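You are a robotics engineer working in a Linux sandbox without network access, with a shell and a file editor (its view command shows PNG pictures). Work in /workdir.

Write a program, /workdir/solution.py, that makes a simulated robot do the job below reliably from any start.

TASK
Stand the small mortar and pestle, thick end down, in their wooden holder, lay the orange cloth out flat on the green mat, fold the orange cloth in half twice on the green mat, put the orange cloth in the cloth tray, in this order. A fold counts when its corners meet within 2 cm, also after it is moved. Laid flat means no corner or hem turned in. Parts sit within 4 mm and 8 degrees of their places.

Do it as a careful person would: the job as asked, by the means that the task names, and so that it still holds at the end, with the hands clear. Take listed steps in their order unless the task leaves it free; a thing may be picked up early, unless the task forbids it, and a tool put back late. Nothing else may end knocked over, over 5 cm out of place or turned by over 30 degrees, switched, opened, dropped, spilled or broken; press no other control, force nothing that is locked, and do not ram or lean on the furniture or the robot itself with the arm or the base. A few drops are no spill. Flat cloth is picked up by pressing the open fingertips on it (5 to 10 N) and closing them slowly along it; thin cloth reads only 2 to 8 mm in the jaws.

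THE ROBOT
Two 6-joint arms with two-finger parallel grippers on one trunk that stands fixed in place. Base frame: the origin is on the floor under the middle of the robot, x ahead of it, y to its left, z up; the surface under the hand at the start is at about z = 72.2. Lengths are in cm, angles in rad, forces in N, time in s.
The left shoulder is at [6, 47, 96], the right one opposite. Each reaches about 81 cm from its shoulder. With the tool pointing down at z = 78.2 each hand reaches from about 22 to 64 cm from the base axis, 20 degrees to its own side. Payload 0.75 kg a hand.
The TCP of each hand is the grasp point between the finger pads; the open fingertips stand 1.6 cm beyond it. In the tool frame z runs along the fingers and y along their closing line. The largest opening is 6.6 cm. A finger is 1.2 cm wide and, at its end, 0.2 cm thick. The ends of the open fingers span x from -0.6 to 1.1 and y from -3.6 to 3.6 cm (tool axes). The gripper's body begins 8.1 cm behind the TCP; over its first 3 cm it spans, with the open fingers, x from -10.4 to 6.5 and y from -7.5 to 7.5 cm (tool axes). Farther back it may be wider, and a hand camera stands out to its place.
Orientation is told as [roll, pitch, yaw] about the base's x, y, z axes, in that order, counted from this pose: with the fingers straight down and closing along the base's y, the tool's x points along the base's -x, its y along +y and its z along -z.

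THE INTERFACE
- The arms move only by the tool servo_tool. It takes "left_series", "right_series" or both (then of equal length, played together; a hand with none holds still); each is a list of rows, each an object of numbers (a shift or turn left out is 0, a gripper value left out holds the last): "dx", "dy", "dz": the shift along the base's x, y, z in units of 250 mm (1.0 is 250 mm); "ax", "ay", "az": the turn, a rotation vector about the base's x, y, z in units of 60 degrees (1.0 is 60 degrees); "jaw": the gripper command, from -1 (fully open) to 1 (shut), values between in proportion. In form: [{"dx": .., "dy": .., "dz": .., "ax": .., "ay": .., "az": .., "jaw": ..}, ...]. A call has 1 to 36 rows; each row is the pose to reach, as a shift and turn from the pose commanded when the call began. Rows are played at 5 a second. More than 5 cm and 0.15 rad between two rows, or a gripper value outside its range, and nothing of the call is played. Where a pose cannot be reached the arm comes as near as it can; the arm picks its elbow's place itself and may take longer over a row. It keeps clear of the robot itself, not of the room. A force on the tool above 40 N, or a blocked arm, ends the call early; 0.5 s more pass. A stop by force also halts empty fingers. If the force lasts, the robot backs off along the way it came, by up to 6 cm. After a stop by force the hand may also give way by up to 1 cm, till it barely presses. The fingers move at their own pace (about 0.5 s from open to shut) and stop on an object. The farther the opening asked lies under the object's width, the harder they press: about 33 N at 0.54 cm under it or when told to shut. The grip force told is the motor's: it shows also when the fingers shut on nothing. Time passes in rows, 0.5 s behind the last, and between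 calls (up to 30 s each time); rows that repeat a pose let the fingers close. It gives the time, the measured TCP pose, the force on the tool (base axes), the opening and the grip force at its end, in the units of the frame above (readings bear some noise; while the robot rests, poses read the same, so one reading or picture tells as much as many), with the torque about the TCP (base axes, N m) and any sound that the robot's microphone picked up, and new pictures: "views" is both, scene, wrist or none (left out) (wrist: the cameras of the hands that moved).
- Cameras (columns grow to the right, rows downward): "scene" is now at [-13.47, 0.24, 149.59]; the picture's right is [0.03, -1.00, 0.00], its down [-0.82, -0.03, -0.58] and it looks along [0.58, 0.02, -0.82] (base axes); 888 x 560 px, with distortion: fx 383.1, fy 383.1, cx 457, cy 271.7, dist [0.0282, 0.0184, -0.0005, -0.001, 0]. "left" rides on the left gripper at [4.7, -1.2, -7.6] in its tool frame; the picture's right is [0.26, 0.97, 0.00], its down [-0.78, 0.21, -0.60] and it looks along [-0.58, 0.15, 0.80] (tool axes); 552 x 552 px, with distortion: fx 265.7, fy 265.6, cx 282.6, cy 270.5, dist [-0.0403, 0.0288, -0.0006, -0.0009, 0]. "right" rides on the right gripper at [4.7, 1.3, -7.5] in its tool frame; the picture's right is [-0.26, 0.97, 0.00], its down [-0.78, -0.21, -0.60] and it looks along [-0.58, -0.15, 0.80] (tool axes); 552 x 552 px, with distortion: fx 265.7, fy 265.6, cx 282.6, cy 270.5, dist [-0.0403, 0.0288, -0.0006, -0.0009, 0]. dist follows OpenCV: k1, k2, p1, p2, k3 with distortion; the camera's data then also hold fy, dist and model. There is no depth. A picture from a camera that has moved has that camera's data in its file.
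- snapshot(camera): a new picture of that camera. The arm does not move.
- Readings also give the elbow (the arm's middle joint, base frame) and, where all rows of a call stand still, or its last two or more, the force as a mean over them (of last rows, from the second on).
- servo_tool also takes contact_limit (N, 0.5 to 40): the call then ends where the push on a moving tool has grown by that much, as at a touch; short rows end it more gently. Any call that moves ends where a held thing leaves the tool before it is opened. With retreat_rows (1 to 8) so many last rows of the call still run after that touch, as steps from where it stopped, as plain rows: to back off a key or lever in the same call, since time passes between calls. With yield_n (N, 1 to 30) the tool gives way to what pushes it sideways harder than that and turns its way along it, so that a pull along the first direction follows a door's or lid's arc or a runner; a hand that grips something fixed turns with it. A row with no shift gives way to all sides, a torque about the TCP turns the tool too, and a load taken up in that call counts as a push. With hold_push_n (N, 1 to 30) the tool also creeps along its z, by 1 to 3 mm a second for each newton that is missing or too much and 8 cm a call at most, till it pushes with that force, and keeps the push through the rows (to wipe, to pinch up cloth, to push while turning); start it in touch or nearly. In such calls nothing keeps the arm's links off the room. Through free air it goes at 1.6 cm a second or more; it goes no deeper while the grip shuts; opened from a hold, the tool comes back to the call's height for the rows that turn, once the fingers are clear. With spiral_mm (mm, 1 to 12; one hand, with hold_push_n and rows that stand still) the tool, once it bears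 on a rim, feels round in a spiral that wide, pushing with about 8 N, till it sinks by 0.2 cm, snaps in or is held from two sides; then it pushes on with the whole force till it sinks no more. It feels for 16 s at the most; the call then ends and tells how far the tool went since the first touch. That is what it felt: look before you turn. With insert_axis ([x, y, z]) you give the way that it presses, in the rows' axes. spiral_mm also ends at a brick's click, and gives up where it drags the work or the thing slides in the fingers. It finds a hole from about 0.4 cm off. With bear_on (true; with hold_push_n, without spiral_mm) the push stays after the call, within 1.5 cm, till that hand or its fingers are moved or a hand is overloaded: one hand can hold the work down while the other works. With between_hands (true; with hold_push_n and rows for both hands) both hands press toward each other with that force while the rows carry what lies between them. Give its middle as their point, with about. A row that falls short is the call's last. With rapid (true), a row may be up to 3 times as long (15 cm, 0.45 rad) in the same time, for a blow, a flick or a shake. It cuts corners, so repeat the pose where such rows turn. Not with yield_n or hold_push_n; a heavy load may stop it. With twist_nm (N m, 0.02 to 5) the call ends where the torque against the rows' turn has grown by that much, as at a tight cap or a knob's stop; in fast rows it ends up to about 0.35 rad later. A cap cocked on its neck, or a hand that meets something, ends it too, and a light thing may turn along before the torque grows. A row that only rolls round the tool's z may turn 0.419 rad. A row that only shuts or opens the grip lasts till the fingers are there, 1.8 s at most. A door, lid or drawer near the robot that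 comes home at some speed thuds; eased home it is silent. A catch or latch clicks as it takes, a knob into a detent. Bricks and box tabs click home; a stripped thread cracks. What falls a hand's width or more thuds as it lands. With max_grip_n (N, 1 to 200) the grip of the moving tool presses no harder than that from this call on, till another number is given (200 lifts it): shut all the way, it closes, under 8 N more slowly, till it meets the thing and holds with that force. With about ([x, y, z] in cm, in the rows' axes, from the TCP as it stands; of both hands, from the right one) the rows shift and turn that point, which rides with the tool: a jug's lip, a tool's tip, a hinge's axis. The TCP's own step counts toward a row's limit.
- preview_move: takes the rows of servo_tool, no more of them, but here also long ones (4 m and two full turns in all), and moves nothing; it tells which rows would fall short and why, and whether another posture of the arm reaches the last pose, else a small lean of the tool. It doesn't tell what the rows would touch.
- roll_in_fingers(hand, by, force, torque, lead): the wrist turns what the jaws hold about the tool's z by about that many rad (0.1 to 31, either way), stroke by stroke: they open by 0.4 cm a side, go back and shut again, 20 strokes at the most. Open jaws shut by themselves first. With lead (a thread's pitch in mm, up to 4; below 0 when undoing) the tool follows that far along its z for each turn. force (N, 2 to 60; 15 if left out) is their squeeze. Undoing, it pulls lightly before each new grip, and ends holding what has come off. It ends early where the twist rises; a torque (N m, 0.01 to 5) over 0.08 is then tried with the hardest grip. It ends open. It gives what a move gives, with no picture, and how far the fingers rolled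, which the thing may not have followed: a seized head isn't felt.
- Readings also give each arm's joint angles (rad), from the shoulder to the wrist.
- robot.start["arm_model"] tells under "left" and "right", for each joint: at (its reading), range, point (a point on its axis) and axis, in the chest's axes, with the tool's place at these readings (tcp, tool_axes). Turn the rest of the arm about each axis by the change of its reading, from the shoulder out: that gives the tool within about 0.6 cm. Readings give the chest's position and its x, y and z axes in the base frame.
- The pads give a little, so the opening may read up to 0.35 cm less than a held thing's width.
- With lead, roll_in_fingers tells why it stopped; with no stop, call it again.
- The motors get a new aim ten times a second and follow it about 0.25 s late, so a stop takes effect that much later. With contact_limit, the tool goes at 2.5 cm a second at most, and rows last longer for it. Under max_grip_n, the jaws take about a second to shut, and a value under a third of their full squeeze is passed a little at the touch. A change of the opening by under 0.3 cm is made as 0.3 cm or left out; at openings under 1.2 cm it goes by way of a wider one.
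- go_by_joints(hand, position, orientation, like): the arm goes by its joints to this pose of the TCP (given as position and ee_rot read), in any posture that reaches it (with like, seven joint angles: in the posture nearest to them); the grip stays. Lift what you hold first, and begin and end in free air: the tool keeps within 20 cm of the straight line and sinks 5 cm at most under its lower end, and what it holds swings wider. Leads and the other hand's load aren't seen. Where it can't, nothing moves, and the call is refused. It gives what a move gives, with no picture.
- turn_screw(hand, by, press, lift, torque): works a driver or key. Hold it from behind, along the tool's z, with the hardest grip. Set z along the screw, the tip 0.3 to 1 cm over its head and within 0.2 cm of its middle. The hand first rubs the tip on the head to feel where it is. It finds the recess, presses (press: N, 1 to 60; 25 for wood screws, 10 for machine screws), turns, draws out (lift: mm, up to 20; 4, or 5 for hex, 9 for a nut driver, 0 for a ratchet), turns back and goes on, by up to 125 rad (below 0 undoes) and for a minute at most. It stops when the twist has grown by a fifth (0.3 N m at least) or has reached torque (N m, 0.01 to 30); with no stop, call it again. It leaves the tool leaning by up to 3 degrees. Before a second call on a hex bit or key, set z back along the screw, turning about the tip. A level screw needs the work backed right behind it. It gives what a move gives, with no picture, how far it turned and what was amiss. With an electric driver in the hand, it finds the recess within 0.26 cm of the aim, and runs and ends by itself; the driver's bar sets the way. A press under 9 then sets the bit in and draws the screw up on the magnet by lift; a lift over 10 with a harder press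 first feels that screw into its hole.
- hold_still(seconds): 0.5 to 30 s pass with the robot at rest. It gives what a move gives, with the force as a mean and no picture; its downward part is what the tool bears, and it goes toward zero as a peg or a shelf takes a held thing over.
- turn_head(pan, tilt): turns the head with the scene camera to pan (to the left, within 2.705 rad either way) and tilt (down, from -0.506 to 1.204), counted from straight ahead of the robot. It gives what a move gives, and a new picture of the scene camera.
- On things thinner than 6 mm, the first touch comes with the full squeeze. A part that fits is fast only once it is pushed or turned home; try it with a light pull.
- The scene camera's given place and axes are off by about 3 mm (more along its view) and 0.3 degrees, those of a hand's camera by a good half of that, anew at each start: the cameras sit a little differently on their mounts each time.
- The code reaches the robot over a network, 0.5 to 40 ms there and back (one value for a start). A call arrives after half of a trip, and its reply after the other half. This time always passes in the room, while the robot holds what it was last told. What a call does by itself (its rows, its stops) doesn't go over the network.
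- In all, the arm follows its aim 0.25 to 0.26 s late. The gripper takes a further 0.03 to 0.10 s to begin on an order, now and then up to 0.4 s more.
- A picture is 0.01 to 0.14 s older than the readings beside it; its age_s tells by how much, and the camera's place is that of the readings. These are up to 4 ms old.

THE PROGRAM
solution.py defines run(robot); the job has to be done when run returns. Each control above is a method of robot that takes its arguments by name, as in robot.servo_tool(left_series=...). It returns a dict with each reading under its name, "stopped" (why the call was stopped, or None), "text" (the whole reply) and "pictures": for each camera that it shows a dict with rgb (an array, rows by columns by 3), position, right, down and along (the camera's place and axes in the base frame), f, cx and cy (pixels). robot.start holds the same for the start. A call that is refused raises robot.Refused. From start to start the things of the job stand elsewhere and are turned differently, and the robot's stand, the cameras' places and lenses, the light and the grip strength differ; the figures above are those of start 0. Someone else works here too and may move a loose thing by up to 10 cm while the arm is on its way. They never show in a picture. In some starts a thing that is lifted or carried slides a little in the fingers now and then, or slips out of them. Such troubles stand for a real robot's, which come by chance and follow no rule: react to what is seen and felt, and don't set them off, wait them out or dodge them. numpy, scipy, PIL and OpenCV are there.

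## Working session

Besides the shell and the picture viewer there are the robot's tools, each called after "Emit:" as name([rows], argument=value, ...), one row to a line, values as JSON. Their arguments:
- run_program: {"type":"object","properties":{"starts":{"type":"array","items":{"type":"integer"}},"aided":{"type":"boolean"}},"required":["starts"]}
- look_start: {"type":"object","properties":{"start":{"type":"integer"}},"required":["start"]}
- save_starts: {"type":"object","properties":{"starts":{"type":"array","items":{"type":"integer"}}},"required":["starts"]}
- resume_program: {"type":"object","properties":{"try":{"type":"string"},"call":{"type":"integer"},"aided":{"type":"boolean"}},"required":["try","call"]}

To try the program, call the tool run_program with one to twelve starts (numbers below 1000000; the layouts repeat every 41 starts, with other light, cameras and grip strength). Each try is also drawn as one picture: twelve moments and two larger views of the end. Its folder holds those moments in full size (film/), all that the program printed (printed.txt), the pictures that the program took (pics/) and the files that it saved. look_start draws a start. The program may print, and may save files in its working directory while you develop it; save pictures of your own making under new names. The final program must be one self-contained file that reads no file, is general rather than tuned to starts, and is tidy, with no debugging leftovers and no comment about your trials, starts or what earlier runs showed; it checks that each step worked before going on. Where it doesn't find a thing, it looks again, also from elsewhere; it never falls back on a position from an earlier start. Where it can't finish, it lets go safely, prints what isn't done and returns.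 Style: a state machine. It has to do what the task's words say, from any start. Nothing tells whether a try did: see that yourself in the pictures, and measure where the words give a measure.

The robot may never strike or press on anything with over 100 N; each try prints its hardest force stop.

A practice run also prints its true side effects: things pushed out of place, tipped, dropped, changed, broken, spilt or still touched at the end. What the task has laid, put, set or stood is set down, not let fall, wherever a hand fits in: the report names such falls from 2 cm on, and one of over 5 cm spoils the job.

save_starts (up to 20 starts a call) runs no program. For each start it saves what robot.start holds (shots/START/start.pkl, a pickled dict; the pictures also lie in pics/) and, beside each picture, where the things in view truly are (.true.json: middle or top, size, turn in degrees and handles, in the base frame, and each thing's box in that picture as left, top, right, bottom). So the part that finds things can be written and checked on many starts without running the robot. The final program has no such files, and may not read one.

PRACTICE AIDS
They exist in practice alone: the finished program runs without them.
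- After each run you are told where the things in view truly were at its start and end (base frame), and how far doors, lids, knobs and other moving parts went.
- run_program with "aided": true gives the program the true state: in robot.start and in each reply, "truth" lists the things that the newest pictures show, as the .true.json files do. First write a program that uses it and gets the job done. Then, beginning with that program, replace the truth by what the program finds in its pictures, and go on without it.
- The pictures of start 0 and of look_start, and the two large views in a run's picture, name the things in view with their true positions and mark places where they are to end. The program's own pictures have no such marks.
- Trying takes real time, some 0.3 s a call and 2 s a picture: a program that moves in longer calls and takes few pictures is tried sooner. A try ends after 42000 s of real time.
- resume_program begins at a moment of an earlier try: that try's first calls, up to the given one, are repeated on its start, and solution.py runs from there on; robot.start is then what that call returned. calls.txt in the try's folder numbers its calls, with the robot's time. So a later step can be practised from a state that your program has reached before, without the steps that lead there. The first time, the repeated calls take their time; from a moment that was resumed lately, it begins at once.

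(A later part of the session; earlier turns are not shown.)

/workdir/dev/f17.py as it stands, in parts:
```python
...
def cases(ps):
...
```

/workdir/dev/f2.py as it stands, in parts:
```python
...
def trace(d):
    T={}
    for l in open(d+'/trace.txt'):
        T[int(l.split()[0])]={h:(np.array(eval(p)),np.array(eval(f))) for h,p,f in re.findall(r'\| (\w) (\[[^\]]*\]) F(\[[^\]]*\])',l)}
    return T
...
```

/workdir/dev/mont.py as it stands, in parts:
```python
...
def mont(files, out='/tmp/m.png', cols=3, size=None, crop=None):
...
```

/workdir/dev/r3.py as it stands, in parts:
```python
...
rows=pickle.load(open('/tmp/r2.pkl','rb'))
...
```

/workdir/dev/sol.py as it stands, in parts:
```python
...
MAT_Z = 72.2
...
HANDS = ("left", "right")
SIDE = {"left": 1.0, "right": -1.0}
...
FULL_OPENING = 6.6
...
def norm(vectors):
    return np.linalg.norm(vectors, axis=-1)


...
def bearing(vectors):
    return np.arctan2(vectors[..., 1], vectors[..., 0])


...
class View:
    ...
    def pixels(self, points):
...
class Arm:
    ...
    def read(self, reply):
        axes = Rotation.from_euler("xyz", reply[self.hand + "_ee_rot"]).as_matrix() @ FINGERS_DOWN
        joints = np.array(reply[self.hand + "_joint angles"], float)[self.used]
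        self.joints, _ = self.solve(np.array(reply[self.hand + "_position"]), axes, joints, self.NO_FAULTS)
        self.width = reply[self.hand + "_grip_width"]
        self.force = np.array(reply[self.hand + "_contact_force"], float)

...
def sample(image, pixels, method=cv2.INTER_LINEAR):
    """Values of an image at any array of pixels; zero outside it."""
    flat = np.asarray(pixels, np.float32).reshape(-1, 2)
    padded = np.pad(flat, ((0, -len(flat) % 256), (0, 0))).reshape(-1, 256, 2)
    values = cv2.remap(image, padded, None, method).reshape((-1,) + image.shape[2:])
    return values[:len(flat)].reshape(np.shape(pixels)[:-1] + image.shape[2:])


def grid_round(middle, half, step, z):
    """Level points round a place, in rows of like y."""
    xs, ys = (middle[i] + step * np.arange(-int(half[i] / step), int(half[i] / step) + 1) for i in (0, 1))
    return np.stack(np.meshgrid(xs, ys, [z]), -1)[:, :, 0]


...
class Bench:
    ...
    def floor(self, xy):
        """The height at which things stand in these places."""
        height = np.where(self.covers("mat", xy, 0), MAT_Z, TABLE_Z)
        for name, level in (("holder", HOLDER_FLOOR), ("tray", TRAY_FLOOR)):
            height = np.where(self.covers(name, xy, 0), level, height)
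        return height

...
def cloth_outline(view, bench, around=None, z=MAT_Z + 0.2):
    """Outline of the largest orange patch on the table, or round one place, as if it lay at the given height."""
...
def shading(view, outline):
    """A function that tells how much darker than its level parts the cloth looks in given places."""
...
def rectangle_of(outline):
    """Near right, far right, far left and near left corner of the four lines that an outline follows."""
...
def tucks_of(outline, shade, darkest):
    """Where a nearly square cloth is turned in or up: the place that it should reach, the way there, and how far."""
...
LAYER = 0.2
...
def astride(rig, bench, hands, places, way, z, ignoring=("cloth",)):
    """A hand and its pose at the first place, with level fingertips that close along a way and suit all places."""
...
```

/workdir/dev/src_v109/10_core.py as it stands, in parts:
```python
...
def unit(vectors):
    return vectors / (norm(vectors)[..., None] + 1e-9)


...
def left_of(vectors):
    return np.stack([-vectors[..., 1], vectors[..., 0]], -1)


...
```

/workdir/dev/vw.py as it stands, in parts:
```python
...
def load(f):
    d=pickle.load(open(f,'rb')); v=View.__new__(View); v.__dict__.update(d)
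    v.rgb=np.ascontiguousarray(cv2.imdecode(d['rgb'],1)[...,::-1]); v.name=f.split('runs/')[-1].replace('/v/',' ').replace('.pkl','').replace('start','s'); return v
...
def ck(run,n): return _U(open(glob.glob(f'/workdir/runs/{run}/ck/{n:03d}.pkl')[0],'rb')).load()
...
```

View /tmp/m.png

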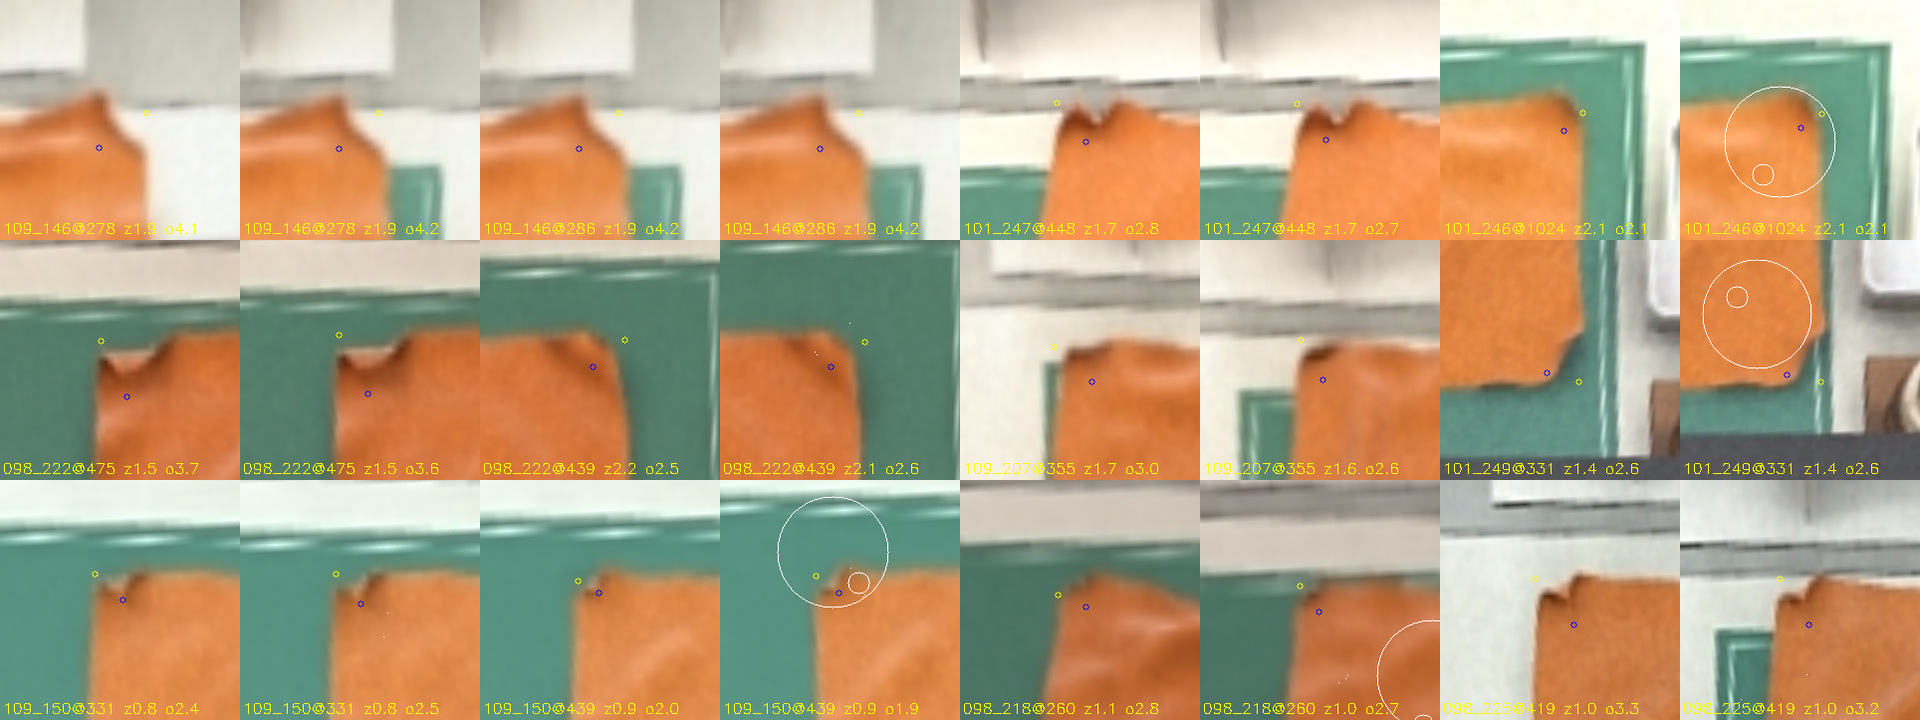

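```bash
cd /workdir/dev; cat ../src/30_bench.py; sed -n '/^class Arm/,/^class Rig/p' ../src/10_core.py
```

```text
# ---------------------------------------------------------------- room for the hands

def hand_points(hand_pose, opening):
    """Points on the outside of a hand: fingers, rail, camera and the bracket opposite it."""
    half = opening / 2
    side = [(x, half + 0.3, 1.6) for x in (-0.5, 1.1)] + [(x, half + 0.9, -1.0) for x in (-1.0, 1.3)]
    side += [(x, half + 2.2, -7.0) for x in (-1.5, 1.5)] + [(x, 7.5, z) for x in (-2, 2) for z in (-8.1, -10)]
    side += [(6.5, 3, -8.1), (5.5, 3, -6.8), (6.5, 3, -12), (-10.4, 2.5, -9), (-10.4, 2.5, -13), (-6, 2.5, -9)]
    points = np.vstack([side, np.array(side) * (1, -1, 1)])
    return hand_pose[:3] + (points - FINGERTIP) @ tool_axes(hand_pose).T


def hands_apart(poses):
    first, second = (hand_points(hand_pose, FULL_OPENING) for hand_pose in poses)
    crossed = (first - second).mean(0)[:2] @ (poses[0] - poses[1])[:2] <= 0
    return norm(first[:, None] - second).min() > 4.5 and not crossed


class Bench:
    """What is known to stand on the table, as boxes of middle, yaw, half sizes and top."""

    def __init__(self, mat):
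        self.mat = mat
        self.boxes = {"mat": (mat[:2], mat[2], MAT_HALF, 0.0)}
        self.seated = set()

    def gap(self, name, xy):
        """How far places lie outside a thing's box."""
        if name not in self.boxes:
            return np.full(np.shape(xy)[:-1], np.inf)
        middle, yaw, half, _ = self.boxes[name]
        return (np.abs(turned(np.asarray(xy)[..., :2] - middle, -yaw)) - half).max(-1)

    def covers(self, name, xy, margin):
        return self.gap(name, xy) < margin

    def floor(self, xy):
        """The height at which things stand in these places."""
        height = np.where(self.covers("mat", xy, 0), MAT_Z, TABLE_Z)
        for name, level in (("holder", HOLDER_FLOOR), ("tray", TRAY_FLOOR)):
            height = np.where(self.covers(name, xy, 0), level, height)
        return height

    def seat(self, piece):
        """Where the foot of a piece stands in the holder."""
        middle, yaw = self.boxes["holder"][:2]
        return np.r_[middle + piece.seat_offset * heading(yaw), HOLDER_FLOOR]

    def circle_at(self, piece):
        """The circle that shows at a piece's seat."""
        return piece.top_circle if piece in self.seated else piece.seat_circle

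    def seat_seen(self, piece, xy):
        middle, *rest = self.boxes["holder"]
        self.boxes["holder"] = (middle + xy - self.seat(piece)[:2], *rest)

    def skyline(self, places, margin, ignoring):
        """Heights along a way that clear everything near it, with one rise and one fall."""
        tops = np.max([self.covers(name, places, margin) * box[3]
                       for name, box in self.boxes.items() if name != ignoring], 0, initial=MAT_Z)
        return np.minimum(np.maximum.accumulate(tops), np.maximum.accumulate(tops[::-1])[::-1])

    def has_room(self, hand_pose, opening, ignoring=("cloth",), spare=0.0):
        points = hand_points(hand_pose, opening)
        x, _, z = points.T
        blocked = (x < DECK_X + spare) & (z < DECK_Z)
        blocked |= x > self.mat[0] + MAT_HALF[0] + np.where(z < MAT_Z + 4, 4, 6.5) - spare
        blocked |= (z < MAT_Z + 1.5) & (norm(points - hand_pose[:3]) > 7)
        for name, box in self.boxes.items():
            if name not in ignoring:
                blocked |= self.covers(name, points, 0.7 + spare) & (z < box[3] + 0.7)
        return not blocked.any()


def parked(hand):
    return pose((28, 44 * SIDE[hand]), 98, -0.3 * SIDE[hand])


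def reachable(rig, paths):
    return {hand: [rig.arms[hand].within_reach(each) for each in np.atleast_2d(path)] for hand, path in paths.items()}


def travel(rig, paths, **options):
    """A move that nothing should stop."""
    stopped = rig.move(reachable(rig, paths), **options)
    if stopped:
        raise Trouble(stopped)


def holds(rig, hand, least_width=0.01):
    return rig.arms[hand].opening == 0 and rig.arms[hand].width > least_width


def withdraw(rig, hands=HANDS):
    """Takes open hands up and out of the scene camera's view."""
    paths = {}
    for hand in hands:
        now = rig.arms[hand].goal
        if norm(now - parked(hand)) > 0.5:
            paths[hand] = [backed_off(now, np.clip(82 - now[2], 0, 9)), parked(hand)]
    if paths:
        travel(rig, paths)


class Arm:
    """Kinematics of one arm, with the faults that make it differ from its readings."""

    # Joint offsets, base shift, base tilt, link stretch, camera shift, camera turn.
    FAULT_SPREAD = np.repeat([0.04, 0.25, 0.005, 0.12, 0.2, 0.003], [6, 3, 2, 2, 3, 3])
    NO_FAULTS = np.zeros(len(FAULT_SPREAD))

    def __init__(self, hand, start):
        model = start["arm_model"][hand]
        chest = np.array(start["chest position"], float)
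        self.hand = hand
        self.used = [i for i, axis in enumerate(model["axis"]) if any(axis)]
        self.axis = unit(np.array(model["axis"], float)[self.used])
        self.point = np.array(model["point"], float)[self.used] + chest
        self.at = np.array(model["at"], float)[self.used]
        self.limits = np.array(model["range"], float)[self.used]
        self.tcp = np.array(model["tcp"], float) + chest
        self.axes = Rotation.from_matrix(np.array(model["tool_axes"], float).T).as_matrix()
        self.shoulder = self.point[1]
        self.faults, self.cast = self.NO_FAULTS.copy(), 0.0
        self.drift = np.zeros(6)
        self.read(start)
        camera = View(start["pictures"][hand])
        place, axes, _ = self.chain(self.joints, self.NO_FAULTS)
        self.mount = axes.T @ (camera.place - place), axes.T @ camera.axes
        self.goal = self.measured(0.0)
        self.opening = FULL_OPENING
        self.anchor(self.joints)

    def chain(self, joints, faults):
        """TCP, tool axes and Jacobian."""
        axes, shift = np.eye(3), np.zeros(3)
        hinges, pivots = np.empty((6, 3)), np.empty((6, 3))
        for i, angle in enumerate(joints + faults[:6] - self.at):
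            hinges[i], pivots[i] = axes @ self.axis[i], axes @ self.point[i] + shift
            axes = axes @ turn(self.axis[i] * angle)
            shift = pivots[i] - axes @ self.point[i]
        place = axes @ self.tcp + shift
        jacobian = np.vstack([np.cross(hinges, place - pivots).T, hinges.T])
        place = place + faults[11:13] @ unit(pivots[[2, 4]] - pivots[[1, 2]])
        tilt = turn([faults[9], faults[10], 0])
        return pivots[0] + faults[6:9] + tilt @ (place - pivots[0]), tilt @ axes @ self.axes, jacobian

    def solve(self, place, axes, joints, faults):
        """Joint angles near the given ones for a tool pose."""
        weight = np.repeat([1.0, 20.0], 3)
        for _ in range(40):
            at, now, jacobian = self.chain(joints, faults)
            miss = np.r_[place - at, turn_between(axes, now)] * weight
            if norm(miss) < 0.01:
                break
            jacobian = jacobian * weight[:, None]
            step = np.linalg.solve(jacobian.T @ jacobian + 0.5 * np.eye(6), jacobian.T @ miss)
            joints = joints + step / max(1.0, np.abs(step).max() / 0.3)
        return joints, norm(miss)

    def joints_for(self, hand_pose, near):
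        """Joint angles for a pose; only the wrist's roll may fall a little short of it."""
        axes = tool_axes(hand_pose)
        joints, miss = self.solve(hand_pose[:3] - axes @ FINGERTIP, axes, near, self.faults)
        possible = np.clip(joints, *(self.limits + (0.01, -0.01)).T)
        if miss > 0.3 or np.any(np.abs(joints - possible) > 0.01 + 0.3 * np.eye(6)[5]):
            raise Trouble(f"the {self.hand} hand cannot reach {hand_pose.round(1)}")
        return possible

    def reaches(self, hand_pose):
        """Whether the arm is neither stretched, nor at the shoulder's end, nor straight at the wrist in this pose."""
        upper, fore = norm(self.point[[2, 4]] - self.point[[1, 2]])
        fingers = tool_axes(hand_pose)[:, 2]
        wrist = hand_pose[:3] - (norm(self.tcp - self.point[4]) + FINGERTIP[2]) * fingers - self.shoulder
        span = norm(wrist)
        if span > upper + fore - 2.2:
            return False
        rise = np.arcsin(wrist[2] / span)
        rise += np.arccos(np.clip((upper ** 2 + span ** 2 - fore ** 2) / (2 * upper * span), -1, 1))
        forearm = unit(wrist - upper * np.r_[np.cos(rise) * unit(wrist[:2]), np.sin(rise)])
        across = np.r_[left_of(unit(wrist[:2])), 0]
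        return rise > 0.21 and np.cross(across, forearm) @ fingers + 0.6 * abs(across @ fingers) > 0.2

    def usual_joints(self, hand_pose):
        """Joint angles for a pose in the arm's usual posture, or None."""
        swing = -SIDE[self.hand] * bearing(self.outward(hand_pose))
        usual = np.array([swing, 0.6, 1.5, 0.0, 0.9, swing + SIDE[self.hand] * hand_pose[3]])
        try:
            return self.joints_for(hand_pose, usual)
        except Trouble:
            return None

    def can_take(self, hand_pose):
        """Whether the arm comes to this pose in its usual posture, clear of the joints' ends."""
        joints = self.usual_joints(hand_pose) if self.reaches(hand_pose) else None
        if joints is None:
            return False
        return abs(joints[3]) < 2.0 and 0.15 < joints[4] < self.limits[4, 1] - 0.1 and abs(joints[5]) < 2.9

    def outward(self, xy):
        return unit(np.asarray(xy[:2], float) - self.shoulder[:2])

    def within_reach(self, hand_pose):
        """The pose with the fingers leaning away from the shoulder, or toward it, as far as the reach calls for."""
        for lean in sorted(0.03 * np.arange(-25, 40), key=abs):
            leaning = shifted(hand_pose, (0, 0), lean * self.outward(hand_pose))
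            if self.reaches(leaning):
                return leaning
        raise Trouble(f"the {self.hand} hand cannot reach {hand_pose[:3].round(1)}")

    def read(self, reply):
        axes = Rotation.from_euler("xyz", reply[self.hand + "_ee_rot"]).as_matrix() @ FINGERS_DOWN
        joints = np.array(reply[self.hand + "_joint angles"], float)[self.used]
        self.joints, _ = self.solve(np.array(reply[self.hand + "_position"]), axes, joints, self.NO_FAULTS)
        self.width = reply[self.hand + "_grip_width"]
        self.force = np.array(reply[self.hand + "_contact_force"], float)

    def measured(self, near_yaw=None):
        """The pose that the hand has truly come to."""
        near_yaw = self.goal[3] if near_yaw is None else near_yaw
        place, axes, _ = self.chain(self.joints, self.faults)
        tip = place + axes @ FINGERTIP
        lean = unit(axes[:2, 2]) * np.arccos(np.clip(-axes[2, 2], -1, 1))
        upright = turn([-lean[1], lean[0], 0]) @ axes @ FINGERS_DOWN
        return pose(tip, tip[2], near_yaw + wrap(bearing(upright[:, 0]) - near_yaw), lean)

    def camera(self, joints, faults):
        place, axes, _ = self.chain(joints, faults)
        return place + axes @ (self.mount[0] + faults[13:16]), axes @ turn(faults[16:19]) @ self.mount[1]

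    def lag(self, joints):
        """How far friction and weight keep each joint from its command."""
        place, axes, _ = self.chain(joints, self.NO_FAULTS)
        lever = norm((place - 15 * axes[:, 2] - self.shoulder)[:2]) * np.eye(6)[1]
        return JOINT_FRICTION + SHOULDER_FRICTION_PER_CM * lever, SHOULDER_SAG_PER_CM * lever

    def command(self, joints):
        """The pose to command for the arm to come to these joints."""
        friction, sag = self.lag(joints)
        return self.chain(joints + friction * self.drift - sag, self.NO_FAULTS)[:2]

    def anchor(self, wanted):
        """Takes it that the arm, sent to the wanted joints, has come to rest in free air."""
        self.drift = np.clip(self.drift + (wanted - self.joints) / self.lag(self.joints)[0], -1, 1)
        self.aim = self.command(self.joints)

    def halt(self):
        """After a stop the robot commands the pose that it measures."""
        self.goal = self.measured()
        self.aim = self.chain(self.joints, self.NO_FAULTS)[:2]

    def commands(self, poses, pressing=False):
        joints = self.joints
        for hand_pose in poses:
            before, joints = joints, self.joints_for(hand_pose, joints)
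            if not pressing:
                self.drift = np.clip(self.drift + (joints - before) / 0.001, -1, 1)
            yield self.command(joints)


class Rig:
```

```bash
cd /workdir/dev; cat > r6.py <<'E'
from r3 import *
C=Counter(); cases=[]
for run,seq in rows.items():
    if run<'098': continue
    for a,b in zip(seq,seq[1:]):
        if a['acts']!=['smooth']: continue
        job=ck(run,b['n'])[0]; rig,bench=job.rig,job.bench
        fs=[f for k in range(a['n'],b['n']+1) for f in glob.glob(f'/workdir/runs/{run}/v/{k:03d}_scene.pkl')]
        v=load(fs[-1]); o=cloth_outline(v,bench); c=rectangle_of(o)
        try: tucks=tucks_of(o,shading(v,o),0.21)
        except Exception: continue
        for end,way,depth in tucks:
            i=[i for i in range(4) if np.allclose(end,c[i])]
            planted=end-6*way; hands=sorted(HANDS,key=lambda h:-SIDE[h]*planted[1])
            hand,start=astride(rig,bench,hands,planted+np.outer((1.3,FULL_OPENING),way)/2,way,MAT_Z+LAYER)
            name=['NR','FR','FL','NL'][i[0]] if i else 'hem '+['far','left','near','right'][int(round(bearing(way)/1.5708))%4]
            C[name,hand is not None]+=1
            if hand is None: cases.append((run,a['n'],name,end,way,c[:,0].min()))
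for k in sorted(C): print(k,C[k])
for x in cases[::3]: print(*x)
E
python3 r6.py
```

```text
('FL', False) 10
('FL', True) 99
('FR', False) 9
('FR', True) 92
('NL', True) 90
('NR', False) 1
('NR', True) 77
('hem far', False) 99
('hem far', True) 61
('hem left', False) 2
('hem left', True) 165
('hem near', False) 1
('hem near', True) 202
('hem right', False) 22
('hem right', True) 83
098_start219 387 FL [59.36 10.37] [0.74 0.67] 27.803959495113865
098_start221 553 hem far [60.65 14.1 ] [1.   0.06] 26.854432502795593
098_start228 444 hem far [58.67 -5.51] [ 1. -0.] 27.44493001979403
098_start228 444 hem far [58.73 15.53] [ 1. -0.] 27.44493001979403
101_start231 317 hem right [ 34.   -17.59] [ 0.03 -1.  ] 27.71412111576719
101_start231 1170 hem far [60.59 -7.4 ] [ 1.   -0.06] 27.005437853397783
101_start231 1340 hem far [59.51 -5.97] [1.   0.06] 27.11820462061999
101_start233 774 FL [59.96 10.41] [0.76 0.65] 26.44924257434774
101_start246 533 hem far [59.16  5.98] [ 0.99 -0.11] 27.64493339413917
101_start246 608 hem right [ 43.64 -10.81] [ 0.13 -0.99] 28.106925068906822
101_start246 650 hem far [59.26  5.93] [ 0.97 -0.25] 27.388940255011594
101_start246 1261 hem far [58.26 -2.52] [ 1.   -0.05] 26.487303418635673
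101_start246 1470 hem far [58.73 -1.59] [0.99 0.1 ] 27.339304757336446
101_start247 287 hem far [59.29  6.18] [ 0.98 -0.21] 26.879679869772705
101_start247 483 hem right [ 58.96 -10.64] [ 0.05 -1.  ] 27.327517390485813
101_start247 685 hem far [58.36 -0.84] [1.   0.05] 27.10656329090458
101_start249 848 hem far [ 61.62 -11.17] [1.   0.08] 27.678069303342944
101_start249 848 hem far [59.63  7.63] [1.   0.08] 27.678069303342944
101_start251 344 hem far [59.86  3.03] [1.   0.04] 27.172121089273556
102_start141 329 hem far [58.78 -1.46] [ 1.   -0.01] 27.543837062490176
102_start63 1123 hem far [59.83 -8.07] [1.   0.05] 26.82336732657617
102_start66 568 FR [ 59.63 -14.78] [ 0.74 -0.67] 27.45716412773354
102_start66 1489 hem far [59.45  6.03] [ 1.   -0.06] 26.614841774725484
102_start67 1218 hem far [58.51  0.2 ] [1.   0.03] 26.719258409602734
102_start68 613 hem right [ 56.22 -10.6 ] [ 0. -1.] 27.02633138527215
102_start70 920 hem far [59.83 -2.36] [ 1.   -0.07] 28.305056452277984
102_start70 970 hem far [59.88 -1.64] [ 1.   -0.08] 27.723604461635308
102_start70 1282 hem far [60.36 -1.07] [1.   0.01] 27.252679988317713
102_start70 1290 hem far [60.37 -1.12] [1.   0.02] 27.252133050869674
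103_start105 508 hem right [ 35.06 -15.11] [ 0.01 -1.  ] 26.465617062165048
103_start105 541 hem right [ 29.4  -15.52] [ 0.07 -1.  ] 27.362732402057926
103_start105 541 hem right [ 50.47 -16.1 ] [ 0.07 -1.  ] 27.362732402057926
103_start105 569 hem right [ 50.28 -15.81] [-0. -1.] 27.306707069703975
103_start105 760 hem far [ 60.9  -13.85] [ 0.99 -0.14] 28.211435293634874
103_start105 760 hem far [59.83  6.64] [ 0.99 -0.14] 28.211435293634874
103_start105 1209 hem right [ 50.05 -16.8 ] [ 0.18 -0.98] 27.777755404020326
103_start111 700 hem far [59.19 -1.74] [ 1.   -0.09] 27.43923979224956
103_start111 706 hem far [59.3  -1.78] [ 0.99 -0.11] 27.445386985877278
103_start111 1167 hem far [59.08 -0.75] [ 1.   -0.08] 27.428125904115237
103_start142 346 hem far [59.08 -0.3 ] [1.   0.01] 27.462191704308303
109_start146 278 FR [ 59.49 -14.2 ] [ 0.74 -0.67] 26.98996829679252
109_start147 291 hem far [62.5  -7.01] [0.99 0.14] 27.60724445251922
109_start147 313 hem far [62.27 -8.04] [ 1.   -0.06] 28.193428068739507
109_start148 317 hem far [ 58.68 -13.13] [1.   0.02] 27.483777128611376
109_start148 317 hem far [58.68  7.9 ] [1.   0.02] 27.483777128611376
109_start151 319 hem far [ 62.53 -11.11] [0.93 0.36] 27.679721206083844
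109_start207 355 FL [59.71 10.55] [0.76 0.64] 27.012660219950227
109_start207 392 hem far [59.7  -3.45] [1.   0.05] 27.93697813424609
```

```bash
cd /workdir/dev; cat > r7.py <<'E'
from r3 import *
import re
R=[]
for run,seq in rows.items():
    if run<'094': continue
    L=open(f'/workdir/runs/{run}/log.txt').read()
    V={int(m[1]):eval(m[2]) for m in re.finditer(r'\[(\d+) .*VARS (.*)',L)}
    for a,b in zip(seq,seq[1:]):
        if 'st' not in a or 'st' not in b or not(a['acts'][-1]=='lay_from_side' and set(a['acts'])=={'spread','lay_from_side'}): continue
        job=ck(run,b['n'])[0]; var=[V[n] for n in V if a['n']<n<=b['n']]
        for k in (1,3):
            if b['at'][k] in(1,2):
                p=job.pinches[2-b['at'][k]]
                R.append((a['st'][k],round(float(norm(p.hem-p.tip)),1),var[0]['stroke'] if var else 0,b['st'][k],b['off'][k],b['z'][k],p.hand[0],p.lean))
for s in 'FCTU':
  for st in (0,1):
    print(s,'stroke',st,' '.join(f"{r[1]}{r[6]}:{r[3]}{r[4]:.1f}/{r[5]:.1f}" for r in sorted(R) if r[0]==s and r[2]==st))
E
python3 r7.py
```

```text
F stroke 0 1.8r:F0.4/0.0 2.0r:T1.5/1.4 2.0r:T2.2/0.7 2.1l:C1.2/1.1 2.1l:F0.3/0.3 2.1r:F0.9/0.6 2.1r:U1.7/0.3 2.2r:C1.3/1.1 2.2r:F0.5/0.6 2.2r:F0.9/0.0 2.2l:T2.2/1.3 2.4r:F0.8/0.7 2.7r:C1.5/0.9 2.8r:T1.7/1.1 2.9r:C0.3/0.9 2.9l:C0.9/1.2 2.9l:F0.7/-0.2 2.9l:F1.0/0.0 2.9r:T1.7/1.1 2.9r:T3.3/0.9 3.0r:C0.7/1.5 3.0r:C0.8/1.0 3.0r:T2.0/1.7 3.0r:T3.3/1.2 3.0l:U1.8/0.0 3.1r:C1.1/0.9 3.2l:T1.6/1.5 3.3r:C1.1/1.4 3.3r:F1.1/0.0 3.4r:F0.4/0.4 3.4l:F1.3/0.3 3.5r:C1.1/0.9 3.6r:F0.1/0.4 3.6l:T2.6/1.3 3.7l:C0.7/1.0 3.8r:T1.6/0.9 3.8l:T1.6/0.9 3.8r:T2.0/0.8 3.9l:C1.0/1.4 3.9r:F0.7/0.7 4.2l:T1.9/1.6 4.3r:F1.2/0.6 4.4l:F0.6/-0.2 4.5l:T1.5/1.3 4.5r:T1.8/1.3 4.6r:C1.5/1.4 4.6l:T2.1/1.6 4.7l:T2.4/1.5 4.8l:F0.7/0.1 4.8l:T2.0/0.8 5.1r:U2.4/-0.2
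F stroke 1 2.5r:F0.0/0.0 2.8l:C0.9/1.0 2.8l:F0.4/0.6 2.8r:T3.0/0.5 2.9l:F0.8/0.1 2.9l:F1.5/0.7 3.0r:C0.5/1.1 3.1r:F0.3/0.4 3.1r:T3.1/3.2 3.4l:T1.8/1.7 4.3l:F0.3/0.1 4.4l:F0.8/0.4 4.4l:T2.0/1.5 4.8r:C0.8/0.9 4.8l:C0.9/1.2 4.9r:F0.4/0.0
C stroke 0 2.0r:F1.0/-0.2 2.1l:F0.6/0.0 2.2r:F0.4/-0.1 2.2l:F0.9/0.1 2.8l:F1.5/0.1 2.8r:U2.7/0.2 3.0l:F0.9/0.2 3.3l:F0.6/0.0 3.6l:U1.5/0.0 3.8l:F0.8/-0.2 3.9r:F1.0/0.0 4.1r:F1.0/0.0 4.1l:F1.0/0.0 4.3r:F0.3/-0.1 4.4l:F0.5/0.0 4.4r:F1.4/0.0 4.5l:T2.7/1.2 4.6l:F0.5/0.0 4.7r:T1.7/0.9 5.0l:F1.2/-0.2 5.7l:U2.2/0.1
C stroke 1 3.8l:U1.7/0.0 4.7r:U2.2/0.0 4.8r:Ub3.6/-0.2 5.0l:Ub3.7/-0.2
T stroke 0 2.0r:T2.9/0.5 2.1l:U1.6/-0.2 2.2l:U2.1/-0.2 2.3r:F1.2/0.3 2.3r:U1.8/-0.2 2.7r:U3.2/0.0 3.4l:F0.6/0.0 3.6r:F0.3/0.2 3.6l:U1.7/0.0 3.9l:F0.5/0.0 4.0r:Tb3.8/0.6 4.1l:Ub5.2/0.0 4.2l:U1.5/-0.2 4.2r:Ub4.6/0.1 4.3l:F0.4/0.0 4.4r:F0.2/0.0 4.6l:U2.6/-0.2 4.9r:U2.6/0.0 5.0l:F1.2/0.0 5.6l:U2.9/0.0 5.9l:F1.3/-0.2 6.0l:U3.3/-0.1
T stroke 1 4.2l:U2.4/-0.2 4.5r:Tb5.7/2.0 4.5l:Ub4.3/0.0 4.8l:U3.3/0.0
U stroke 0 1.8r:F0.2/0.4 1.8r:F0.5/0.2 1.9l:U2.6/0.2 2.1l:F1.4/0.8 2.1l:T2.6/1.0 2.2r:T2.0/1.4 2.3l:U3.3/0.2 2.9l:F1.5/0.8 3.1l:T1.7/0.7 3.6r:Tb4.2/1.3 3.8r:T1.6/1.2 3.8r:T2.6/1.3 3.9l:T2.4/0.8 3.9l:T2.9/1.1 4.0l:C1.2/1.1 4.0l:C1.4/1.1 4.0l:T2.2/1.6 4.0l:T2.5/1.3 4.0l:T2.5/1.1 4.0l:Ub5.7/0.1 4.1l:T2.3/1.0 4.2r:T2.5/1.2 4.2r:T2.8/0.9 4.2l:T3.3/1.0 4.2l:T3.4/0.9 4.3r:T2.2/1.8 4.3r:T2.6/1.1 4.4r:T2.9/2.0 4.4r:Tb3.9/1.4 4.5r:T1.9/0.8 4.5r:T2.4/2.1 4.5l:T3.0/1.7 4.6l:Tb4.0/1.2 4.9r:T2.5/1.1 4.9l:Ub5.1/0.1 5.0r:T2.4/1.4 5.0l:T3.2/1.3 5.1l:T2.6/1.3 5.1l:Tb3.7/0.5 5.2r:T1.8/1.1 5.2r:Tb4.1/1.1 5.6l:T3.4/1.1 6.2l:T1.5/1.9 6.2l:Tb4.2/1.0 6.4r:T1.7/1.5 6.8r:Tb4.6/1.5
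U stroke 1 2.3r:Tb4.2/1.3 3.0l:T1.5/1.5 4.3l:T1.6/0.8 4.5r:Tb4.4/0.7 4.7l:Tb4.0/1.8 4.8l:Tb3.7/2.0 5.0r:T2.1/1.1 5.5r:T2.7/1.8 5.8l:Tb3.8/1.0
```

```bash
cd /workdir/dev; cat > r8.py <<'E'
from r3 import *
def kind(e):
    t=e.get('tucks')
    if t is None or e['share']<=0.86: return 's%.1f'%(np.floor(e['share']*10)/10) if e['share']>0.6 else 'heap'
    if not t: return 'clean'
    cs=[any(np.allclose(p,c) for c in e['c']) for p,_,_ in t]
    if all(cs): return 'corner'
    if any(cs) or all(d==1.5 for _,_,d in t): return 'dark'
    return 'hem'+('S' if max(d for _,_,d in t)<2.4 else 'L')
T=defaultdict(Counter); D=defaultdict(list); N=defaultdict(list)
for run,seq in rows.items():
    if run<'094' or run[:3]=='096': continue
    for j,(a,b) in enumerate(zip(seq,seq[1:])):
        act={'smooth':'smooth','lay_from_side':'spread','lay_from_tip':'draw'}.get(a['acts'][-1])
        if act is None or 'fold_once' in a['acts'] or 'recover' in a['acts']: continue
        kb='FLAT' if b['acts'][:1]==['centre_on_mat'] else kind(b)
        T[kind(a),act][kb]+=1; D[kind(a),act].append(b['open']-a['open'])
        m=next((m for m in range(j+1,len(seq)) if seq[m]['acts'][:1]==['centre_on_mat']),None)
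        if m: N[kind(a),act].append(sum(e['acts']!=['smooth'] for e in seq[j:m]))
for k in sorted(T): print(k,sum(T[k].values()),'dopen %.3f'%np.mean(D[k]),'lays to flat %.1f'%np.mean(N[k] or [0]),dict(T[k].most_common()))
E
python3 r8.py
```

```text
('corner', 'draw') 3 dopen -0.537 lays to flat 16.0 {'heap': 2, 's0.6': 1}
('corner', 'smooth') 215 dopen 0.007 lays to flat 1.3 {'FLAT': 107, 'corner': 100, 'hemS': 6, 'hemL': 2}
('corner', 'spread') 65 dopen -0.043 lays to flat 2.8 {'corner': 33, 'hemL': 10, 'FLAT': 8, 'hemS': 8, 's0.8': 3, 's0.7': 2, 'dark': 1}
('dark', 'smooth') 19 dopen 0.015 lays to flat 1.8 {'dark': 6, 'corner': 6, 'FLAT': 4, 'hemS': 3}
('dark', 'spread') 4 dopen -0.025 lays to flat 1.0 {'corner': 2, 's0.8': 1, 'hemS': 1}
('heap', 'draw') 190 dopen 0.092 lays to flat 6.6 {'heap': 184, 's0.6': 6}
('heap', 'spread') 484 dopen 0.176 lays to flat 4.9 {'heap': 265, 's0.7': 54, 's0.6': 49, 'corner': 27, 's0.8': 27, 'hemS': 22, 'hemL': 18, 'FLAT': 17, 'dark': 5}
('hemL', 'draw') 9 dopen -0.512 lays to flat 5.9 {'heap': 9}
('hemL', 'smooth') 104 dopen 0.025 lays to flat 3.1 {'hemL': 39, 'hemS': 31, 'corner': 12, 'FLAT': 12, 's0.8': 7, 'dark': 3}
('hemL', 'spread') 50 dopen 0.016 lays to flat 2.6 {'hemL': 15, 'hemS': 11, 'corner': 11, 'FLAT': 5, 's0.8': 3, 's0.7': 3, 'dark': 2}
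('hemS', 'draw') 2 dopen -0.460 lays to flat 2.0 {'s0.6': 1, 'heap': 1}
('hemS', 'smooth') 132 dopen 0.011 lays to flat 2.3 {'hemS': 41, 'hemL': 34, 'FLAT': 31, 'corner': 22, 's0.8': 3, 'dark': 1}
('hemS', 'spread') 42 dopen -0.024 lays to flat 3.1 {'corner': 13, 'hemS': 7, 'FLAT': 7, 'hemL': 7, 's0.8': 2, 'dark': 2, 's0.7': 2, 'heap': 1, 's0.6': 1}
('s0.6', 'draw') 7 dopen -0.199 lays to flat 3.4 {'heap': 7}
('s0.6', 'spread') 69 dopen 0.211 lays to flat 2.9 {'FLAT': 12, 'hemL': 10, 's0.8': 10, 'corner': 9, 's0.7': 8, 's0.6': 8, 'hemS': 7, 'heap': 4, 's0.9': 1}
('s0.7', 'draw') 6 dopen -0.233 lays to flat 4.7 {'heap': 3, 's0.6': 3}
('s0.7', 'spread') 76 dopen 0.139 lays to flat 3.6 {'corner': 22, 'hemL': 16, 's0.7': 11, 'hemS': 11, 's0.8': 6, 'FLAT': 4, 's0.6': 3, 'dark': 1, 'heap': 1, 's0.9': 1}
('s0.8', 'draw') 15 dopen -0.394 lays to flat 6.2 {'heap': 14, 's0.6': 1}
('s0.8', 'spread') 54 dopen 0.056 lays to flat 3.5 {'hemS': 15, 'corner': 10, 'hemL': 10, 's0.8': 7, 's0.7': 5, 'FLAT': 4, 'heap': 2, 's0.6': 1}
('s0.9', 'smooth') 3 dopen 0.000 lays to flat 3.7 {'s0.9': 2, 'hemS': 1}
('s0.9', 'spread') 1 dopen 0.070 lays to flat 1.0 {'FLAT': 1}
```

```bash
cd /workdir/dev; cat > r9.py <<'E'
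from vw import *
import re
from collections import defaultdict
R=defaultdict(list)
for f in sorted(glob.glob(f'/workdir/runs/{sys.argv[1]}/trace.txt')):
    T=[]
    for l in open(f):
        m=re.findall(r'\| (\w) (\[.*?\]) F(\[.*?\]) w(\S+)',l)
        if len(m)==1: T.append((int(l.split()[0]),m[0][0],np.array(eval(m[0][1])),np.array(eval(m[0][2])),float(m[0][3])))
    for a,b,c in zip(T,T[1:],T[2:]):
        if c[0]-a[0]==2 and 1<a[4]<1.6 and b[4]>6 and a[2][2]<75.3 and b[2][2]<75.3:
            way=unit((c[2]-a[2])[:2]); out=unit(a[2][:2]-(6,47 if a[1]=='l' else -47))
            key=('far' if norm(a[2][:2]-(6,47 if a[1]=='l' else -47))>52 else 'near', ['in','in-t','tang','out-t','out'][int(np.digitize(way@out,(-.8,-.4,.4,.8)))])
            R[key].append([(b[2]-a[2])[:2]@way,(c[2]-a[2])[:2]@way,abs((b[2]-a[2])[:2]@left_of(way)),b[3][2]])
for k in sorted(R): r=np.array(R[k]); print(k,len(r),'moved/after lift/aside/Fz',r.mean(0),'std',r.std(0))
E
python3 r9.py '10[239]*'; sed -n '/^class Rig/,$p' ../src/10_core.py
```

```text
('far', 'in') 1 moved/after lift/aside/Fz [1.54 3.13 0.18 6.3 ] std [0. 0. 0. 0.]
('far', 'in-t') 115 moved/after lift/aside/Fz [1.56 2.92 0.3  7.36] std [0.2  0.17 0.17 0.67]
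('far', 'out') 17 moved/after lift/aside/Fz [2.79 2.77 0.63 7.28] std [0.11 0.11 0.18 0.69]
('far', 'out-t') 48 moved/after lift/aside/Fz [2.57 2.72 0.74 7.45] std [0.2  0.15 0.17 0.81]
('far', 'tang') 142 moved/after lift/aside/Fz [2.08 2.87 0.49 7.14] std [0.35 0.17 0.19 0.87]
('near', 'in') 101 moved/after lift/aside/Fz [1.65 2.71 0.08 7.41] std [0.14 0.16 0.07 0.95]
('near', 'in-t') 141 moved/after lift/aside/Fz [1.61 2.74 0.36 7.56] std [0.14 0.13 0.14 0.8 ]
('near', 'out-t') 3 moved/after lift/aside/Fz [2.63 2.77 0.11 7.33] std [0.14 0.13 0.03 0.17]
('near', 'tang') 203 moved/after lift/aside/Fz [2.3  2.8  0.29 6.97] std [0.21 0.13 0.13 0.85]
class Rig:
    """Moves the hands through true poses and takes pictures."""

    def __init__(self, robot):
        self.robot = robot
        self.arms = {hand: Arm(hand, robot.start) for hand in HANDS}
        self.scene_shift = np.zeros(3)

    def look(self, camera):
        reply = self.robot.snapshot(camera=camera)
        view = View(reply["pictures"][camera])
        if camera == "scene":
            view.place += self.scene_shift
        else:
            arm = self.arms[camera]
            if camera + "_position" in reply:
                arm.read(reply)
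            view.place, view.axes = arm.camera(arm.joints, arm.faults)
            view.tool, view.cast = arm.chain(arm.joints, arm.faults)[:2], arm.cast
        return view

    def move(self, paths, speed=20.0, openings=None, touching=False, least_time=0.0, **options):
        """Takes hands through their waypoints together; returns why it was stopped, or None."""
        paths = {hand: np.vstack([self.arms[hand].goal, path]) for hand, path in paths.items()}
        longest = max(map(len, paths.values()))
        paths = {hand: np.pad(path, ((0, longest - len(path)), (0, 0)), "edge") for hand, path in paths.items()}
        steps = np.array([np.diff(path, axis=0) for path in paths.values()])
        spans = np.maximum(norm(steps[..., :3]) / speed, norm(steps[..., 3:]) / 0.62).max(0) + 1e-6
        knots = np.r_[0, np.cumsum(spans)]
        count = int(np.ceil(max(knots[-1] + min(knots[-1], 0.4), least_time) / ROW_TIME))
        pace = np.minimum(np.minimum(np.arange(1, count + 1), np.arange(count, 0, -1)), 3)
        times = np.cumsum(pace) / pace.sum() * knots[-1]
        tracks = {}
        for hand, path in paths.items():
            poses = np.column_stack([np.interp(times, knots, column) for column in path.T])
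            arm = self.arms[hand]
            widths = np.linspace(arm.opening, (openings or {}).get(hand, arm.opening), count + 1)[1:]
            tracks[hand] = [(*aim, width) for aim, width in zip(arm.commands(poses, "hold_push_n" in options), widths)]
        stopped = self.play(tracks, **options)
        for hand, path in paths.items():
            arm = self.arms[hand]
            if not stopped:
                arm.goal = path[-1]
                if not touching:
                    arm.anchor(arm.joints_for(arm.goal, arm.joints))
        return stopped

    def play(self, tracks, **options):
        """Sends tracks of (place, axes, opening) in as many calls and rows as the robot's limits ask for."""
        arms = [self.arms[hand] for hand in tracks]
        ahead = list(zip(*tracks.values()))
        while ahead:
            rows = [np.array([np.r_[np.zeros(6), arm.opening] for arm in arms])]
            while ahead and len(rows) <= MAX_ROWS - 3 and norm(rows[-1][:, 3:6]).max() < 2.6:
                reached = ahead.pop(0)
                row = np.array([np.r_[place - arm.aim[0], turn_between(axes, arm.aim[1]), opening]
                                for arm, (place, axes, opening) in zip(arms, reached)])
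                step = row - rows[-1]
                parts = 1 + int(max(norm(step[:, :3]).max() / 4.9, norm(step[:, 3:6]).max() / 0.147))
                rows += list(np.linspace(rows[-1], row, parts + 1)[1:])
            values = np.array(rows[1:]) / ROW_UNITS + np.eye(7)[6]
            reply = self.robot.servo_tool(**options, **{
                arm.hand + "_series": [dict(zip(ROW_FIELDS, row)) for row in values[:, i].tolist()]
                for i, arm in enumerate(arms)})
            for arm, (place, axes, opening) in zip(arms, reached):
                arm.aim, arm.opening = (place, axes), opening
            for arm in self.arms.values():
                arm.read(reply)
            if reply["stopped"] or "out of reach" in reply["text"]:
                for arm in arms:
                    arm.halt()
                return reply["stopped"] or "a hand fell short"
        return None

    def allows(self, hand, poses):
        """Whether the robot lets a hand go through these poses, for all it knows of its own body."""
        arm, rows = self.arms[hand], []
        for hand_pose in poses:
            joints = arm.usual_joints(hand_pose)
            if joints is None:
                return False
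            place, axes = arm.command(joints)
            row = np.r_[place - arm.aim[0], turn_between(axes, arm.aim[1])] / ROW_UNITS[:6]
            rows.append(dict(zip(ROW_FIELDS, row.tolist() + [-1])))
        return "short by" not in self.robot.preview_move(**{hand + "_series": rows})["text"]

    def grip(self, openings, steps=1, **options):
        """Moves only the fingers."""
        tracks = {}
        for hand, opening in openings.items():
            arm = self.arms[hand]
            tracks[hand] = [(*arm.aim, width) for width in np.linspace(arm.opening, opening, steps + 1)[1:]]
        return self.play(tracks, **options)

    def settle(self, hands, within=0.15):
        """Works off what is left between the hands and their goals."""
        for _ in range(4):
            off = [hand for hand in hands if norm((self.arms[hand].measured() - self.arms[hand].goal)[:3]) > within]
            if not off:
                return
            self.move({hand: self.arms[hand].goal for hand in off})

    def wait(self, seconds):
        reply = self.robot.hold_still(seconds=seconds)
        for arm in self.arms.values():
            arm.read(reply)
```

```bash
cd /workdir/dev
cat > r10.py <<'E'
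from r3 import *
ims=[]; C=Counter()
for run,seq in rows.items():
    if run<'102': continue
    for a,b in zip(seq,seq[1:]):
        t=b.get('tucks')
        if a['share']>0.86 and a['acts'][-1]=='lay_from_side' and 'fold_once' not in a['acts'] and (b['share']<0.86 or (t and not any(np.allclose(t[0][0],c) for c in b['c']) and t[0][2]!=1.5)):
            side=['far','left','near','right'][int(round(bearing(t[0][1])/1.5708))%4] if t else '?'; C[side]+=1
            for e in (a,b):
                v=load(e['f']); g=grid_round((44,0),(22,22),44/160,72.3); im=np.ascontiguousarray(sample(v.rgb,v.pixels(g)).transpose(1,0,2)[::-1,::-1])
                px=lambda p:(int(80-(p[1])*160/44),int(80-(p[0]-44)*160/44))
                for c,col in zip(e['own'],((255,0,0),(0,0,255),(255,255,255),(255,0,255))): cv2.circle(im,px(c),2,col,1)
                cv2.putText(im,f"{run[9:]}@{e['n']}" if e is a else f"{side} {max(d for _,_,d in t or [(0,0,0)]):.1f} {e['open']}",(2,156),0,0.42,(255,255,0),1); ims.append(im)
print(C); mont(ims[-72:],cols=12,size=(160,160))
E
python3 r10.py
```

```text
Counter({'far': 12, 'left': 10, '?': 7, 'right': 6, 'near': 4})
```

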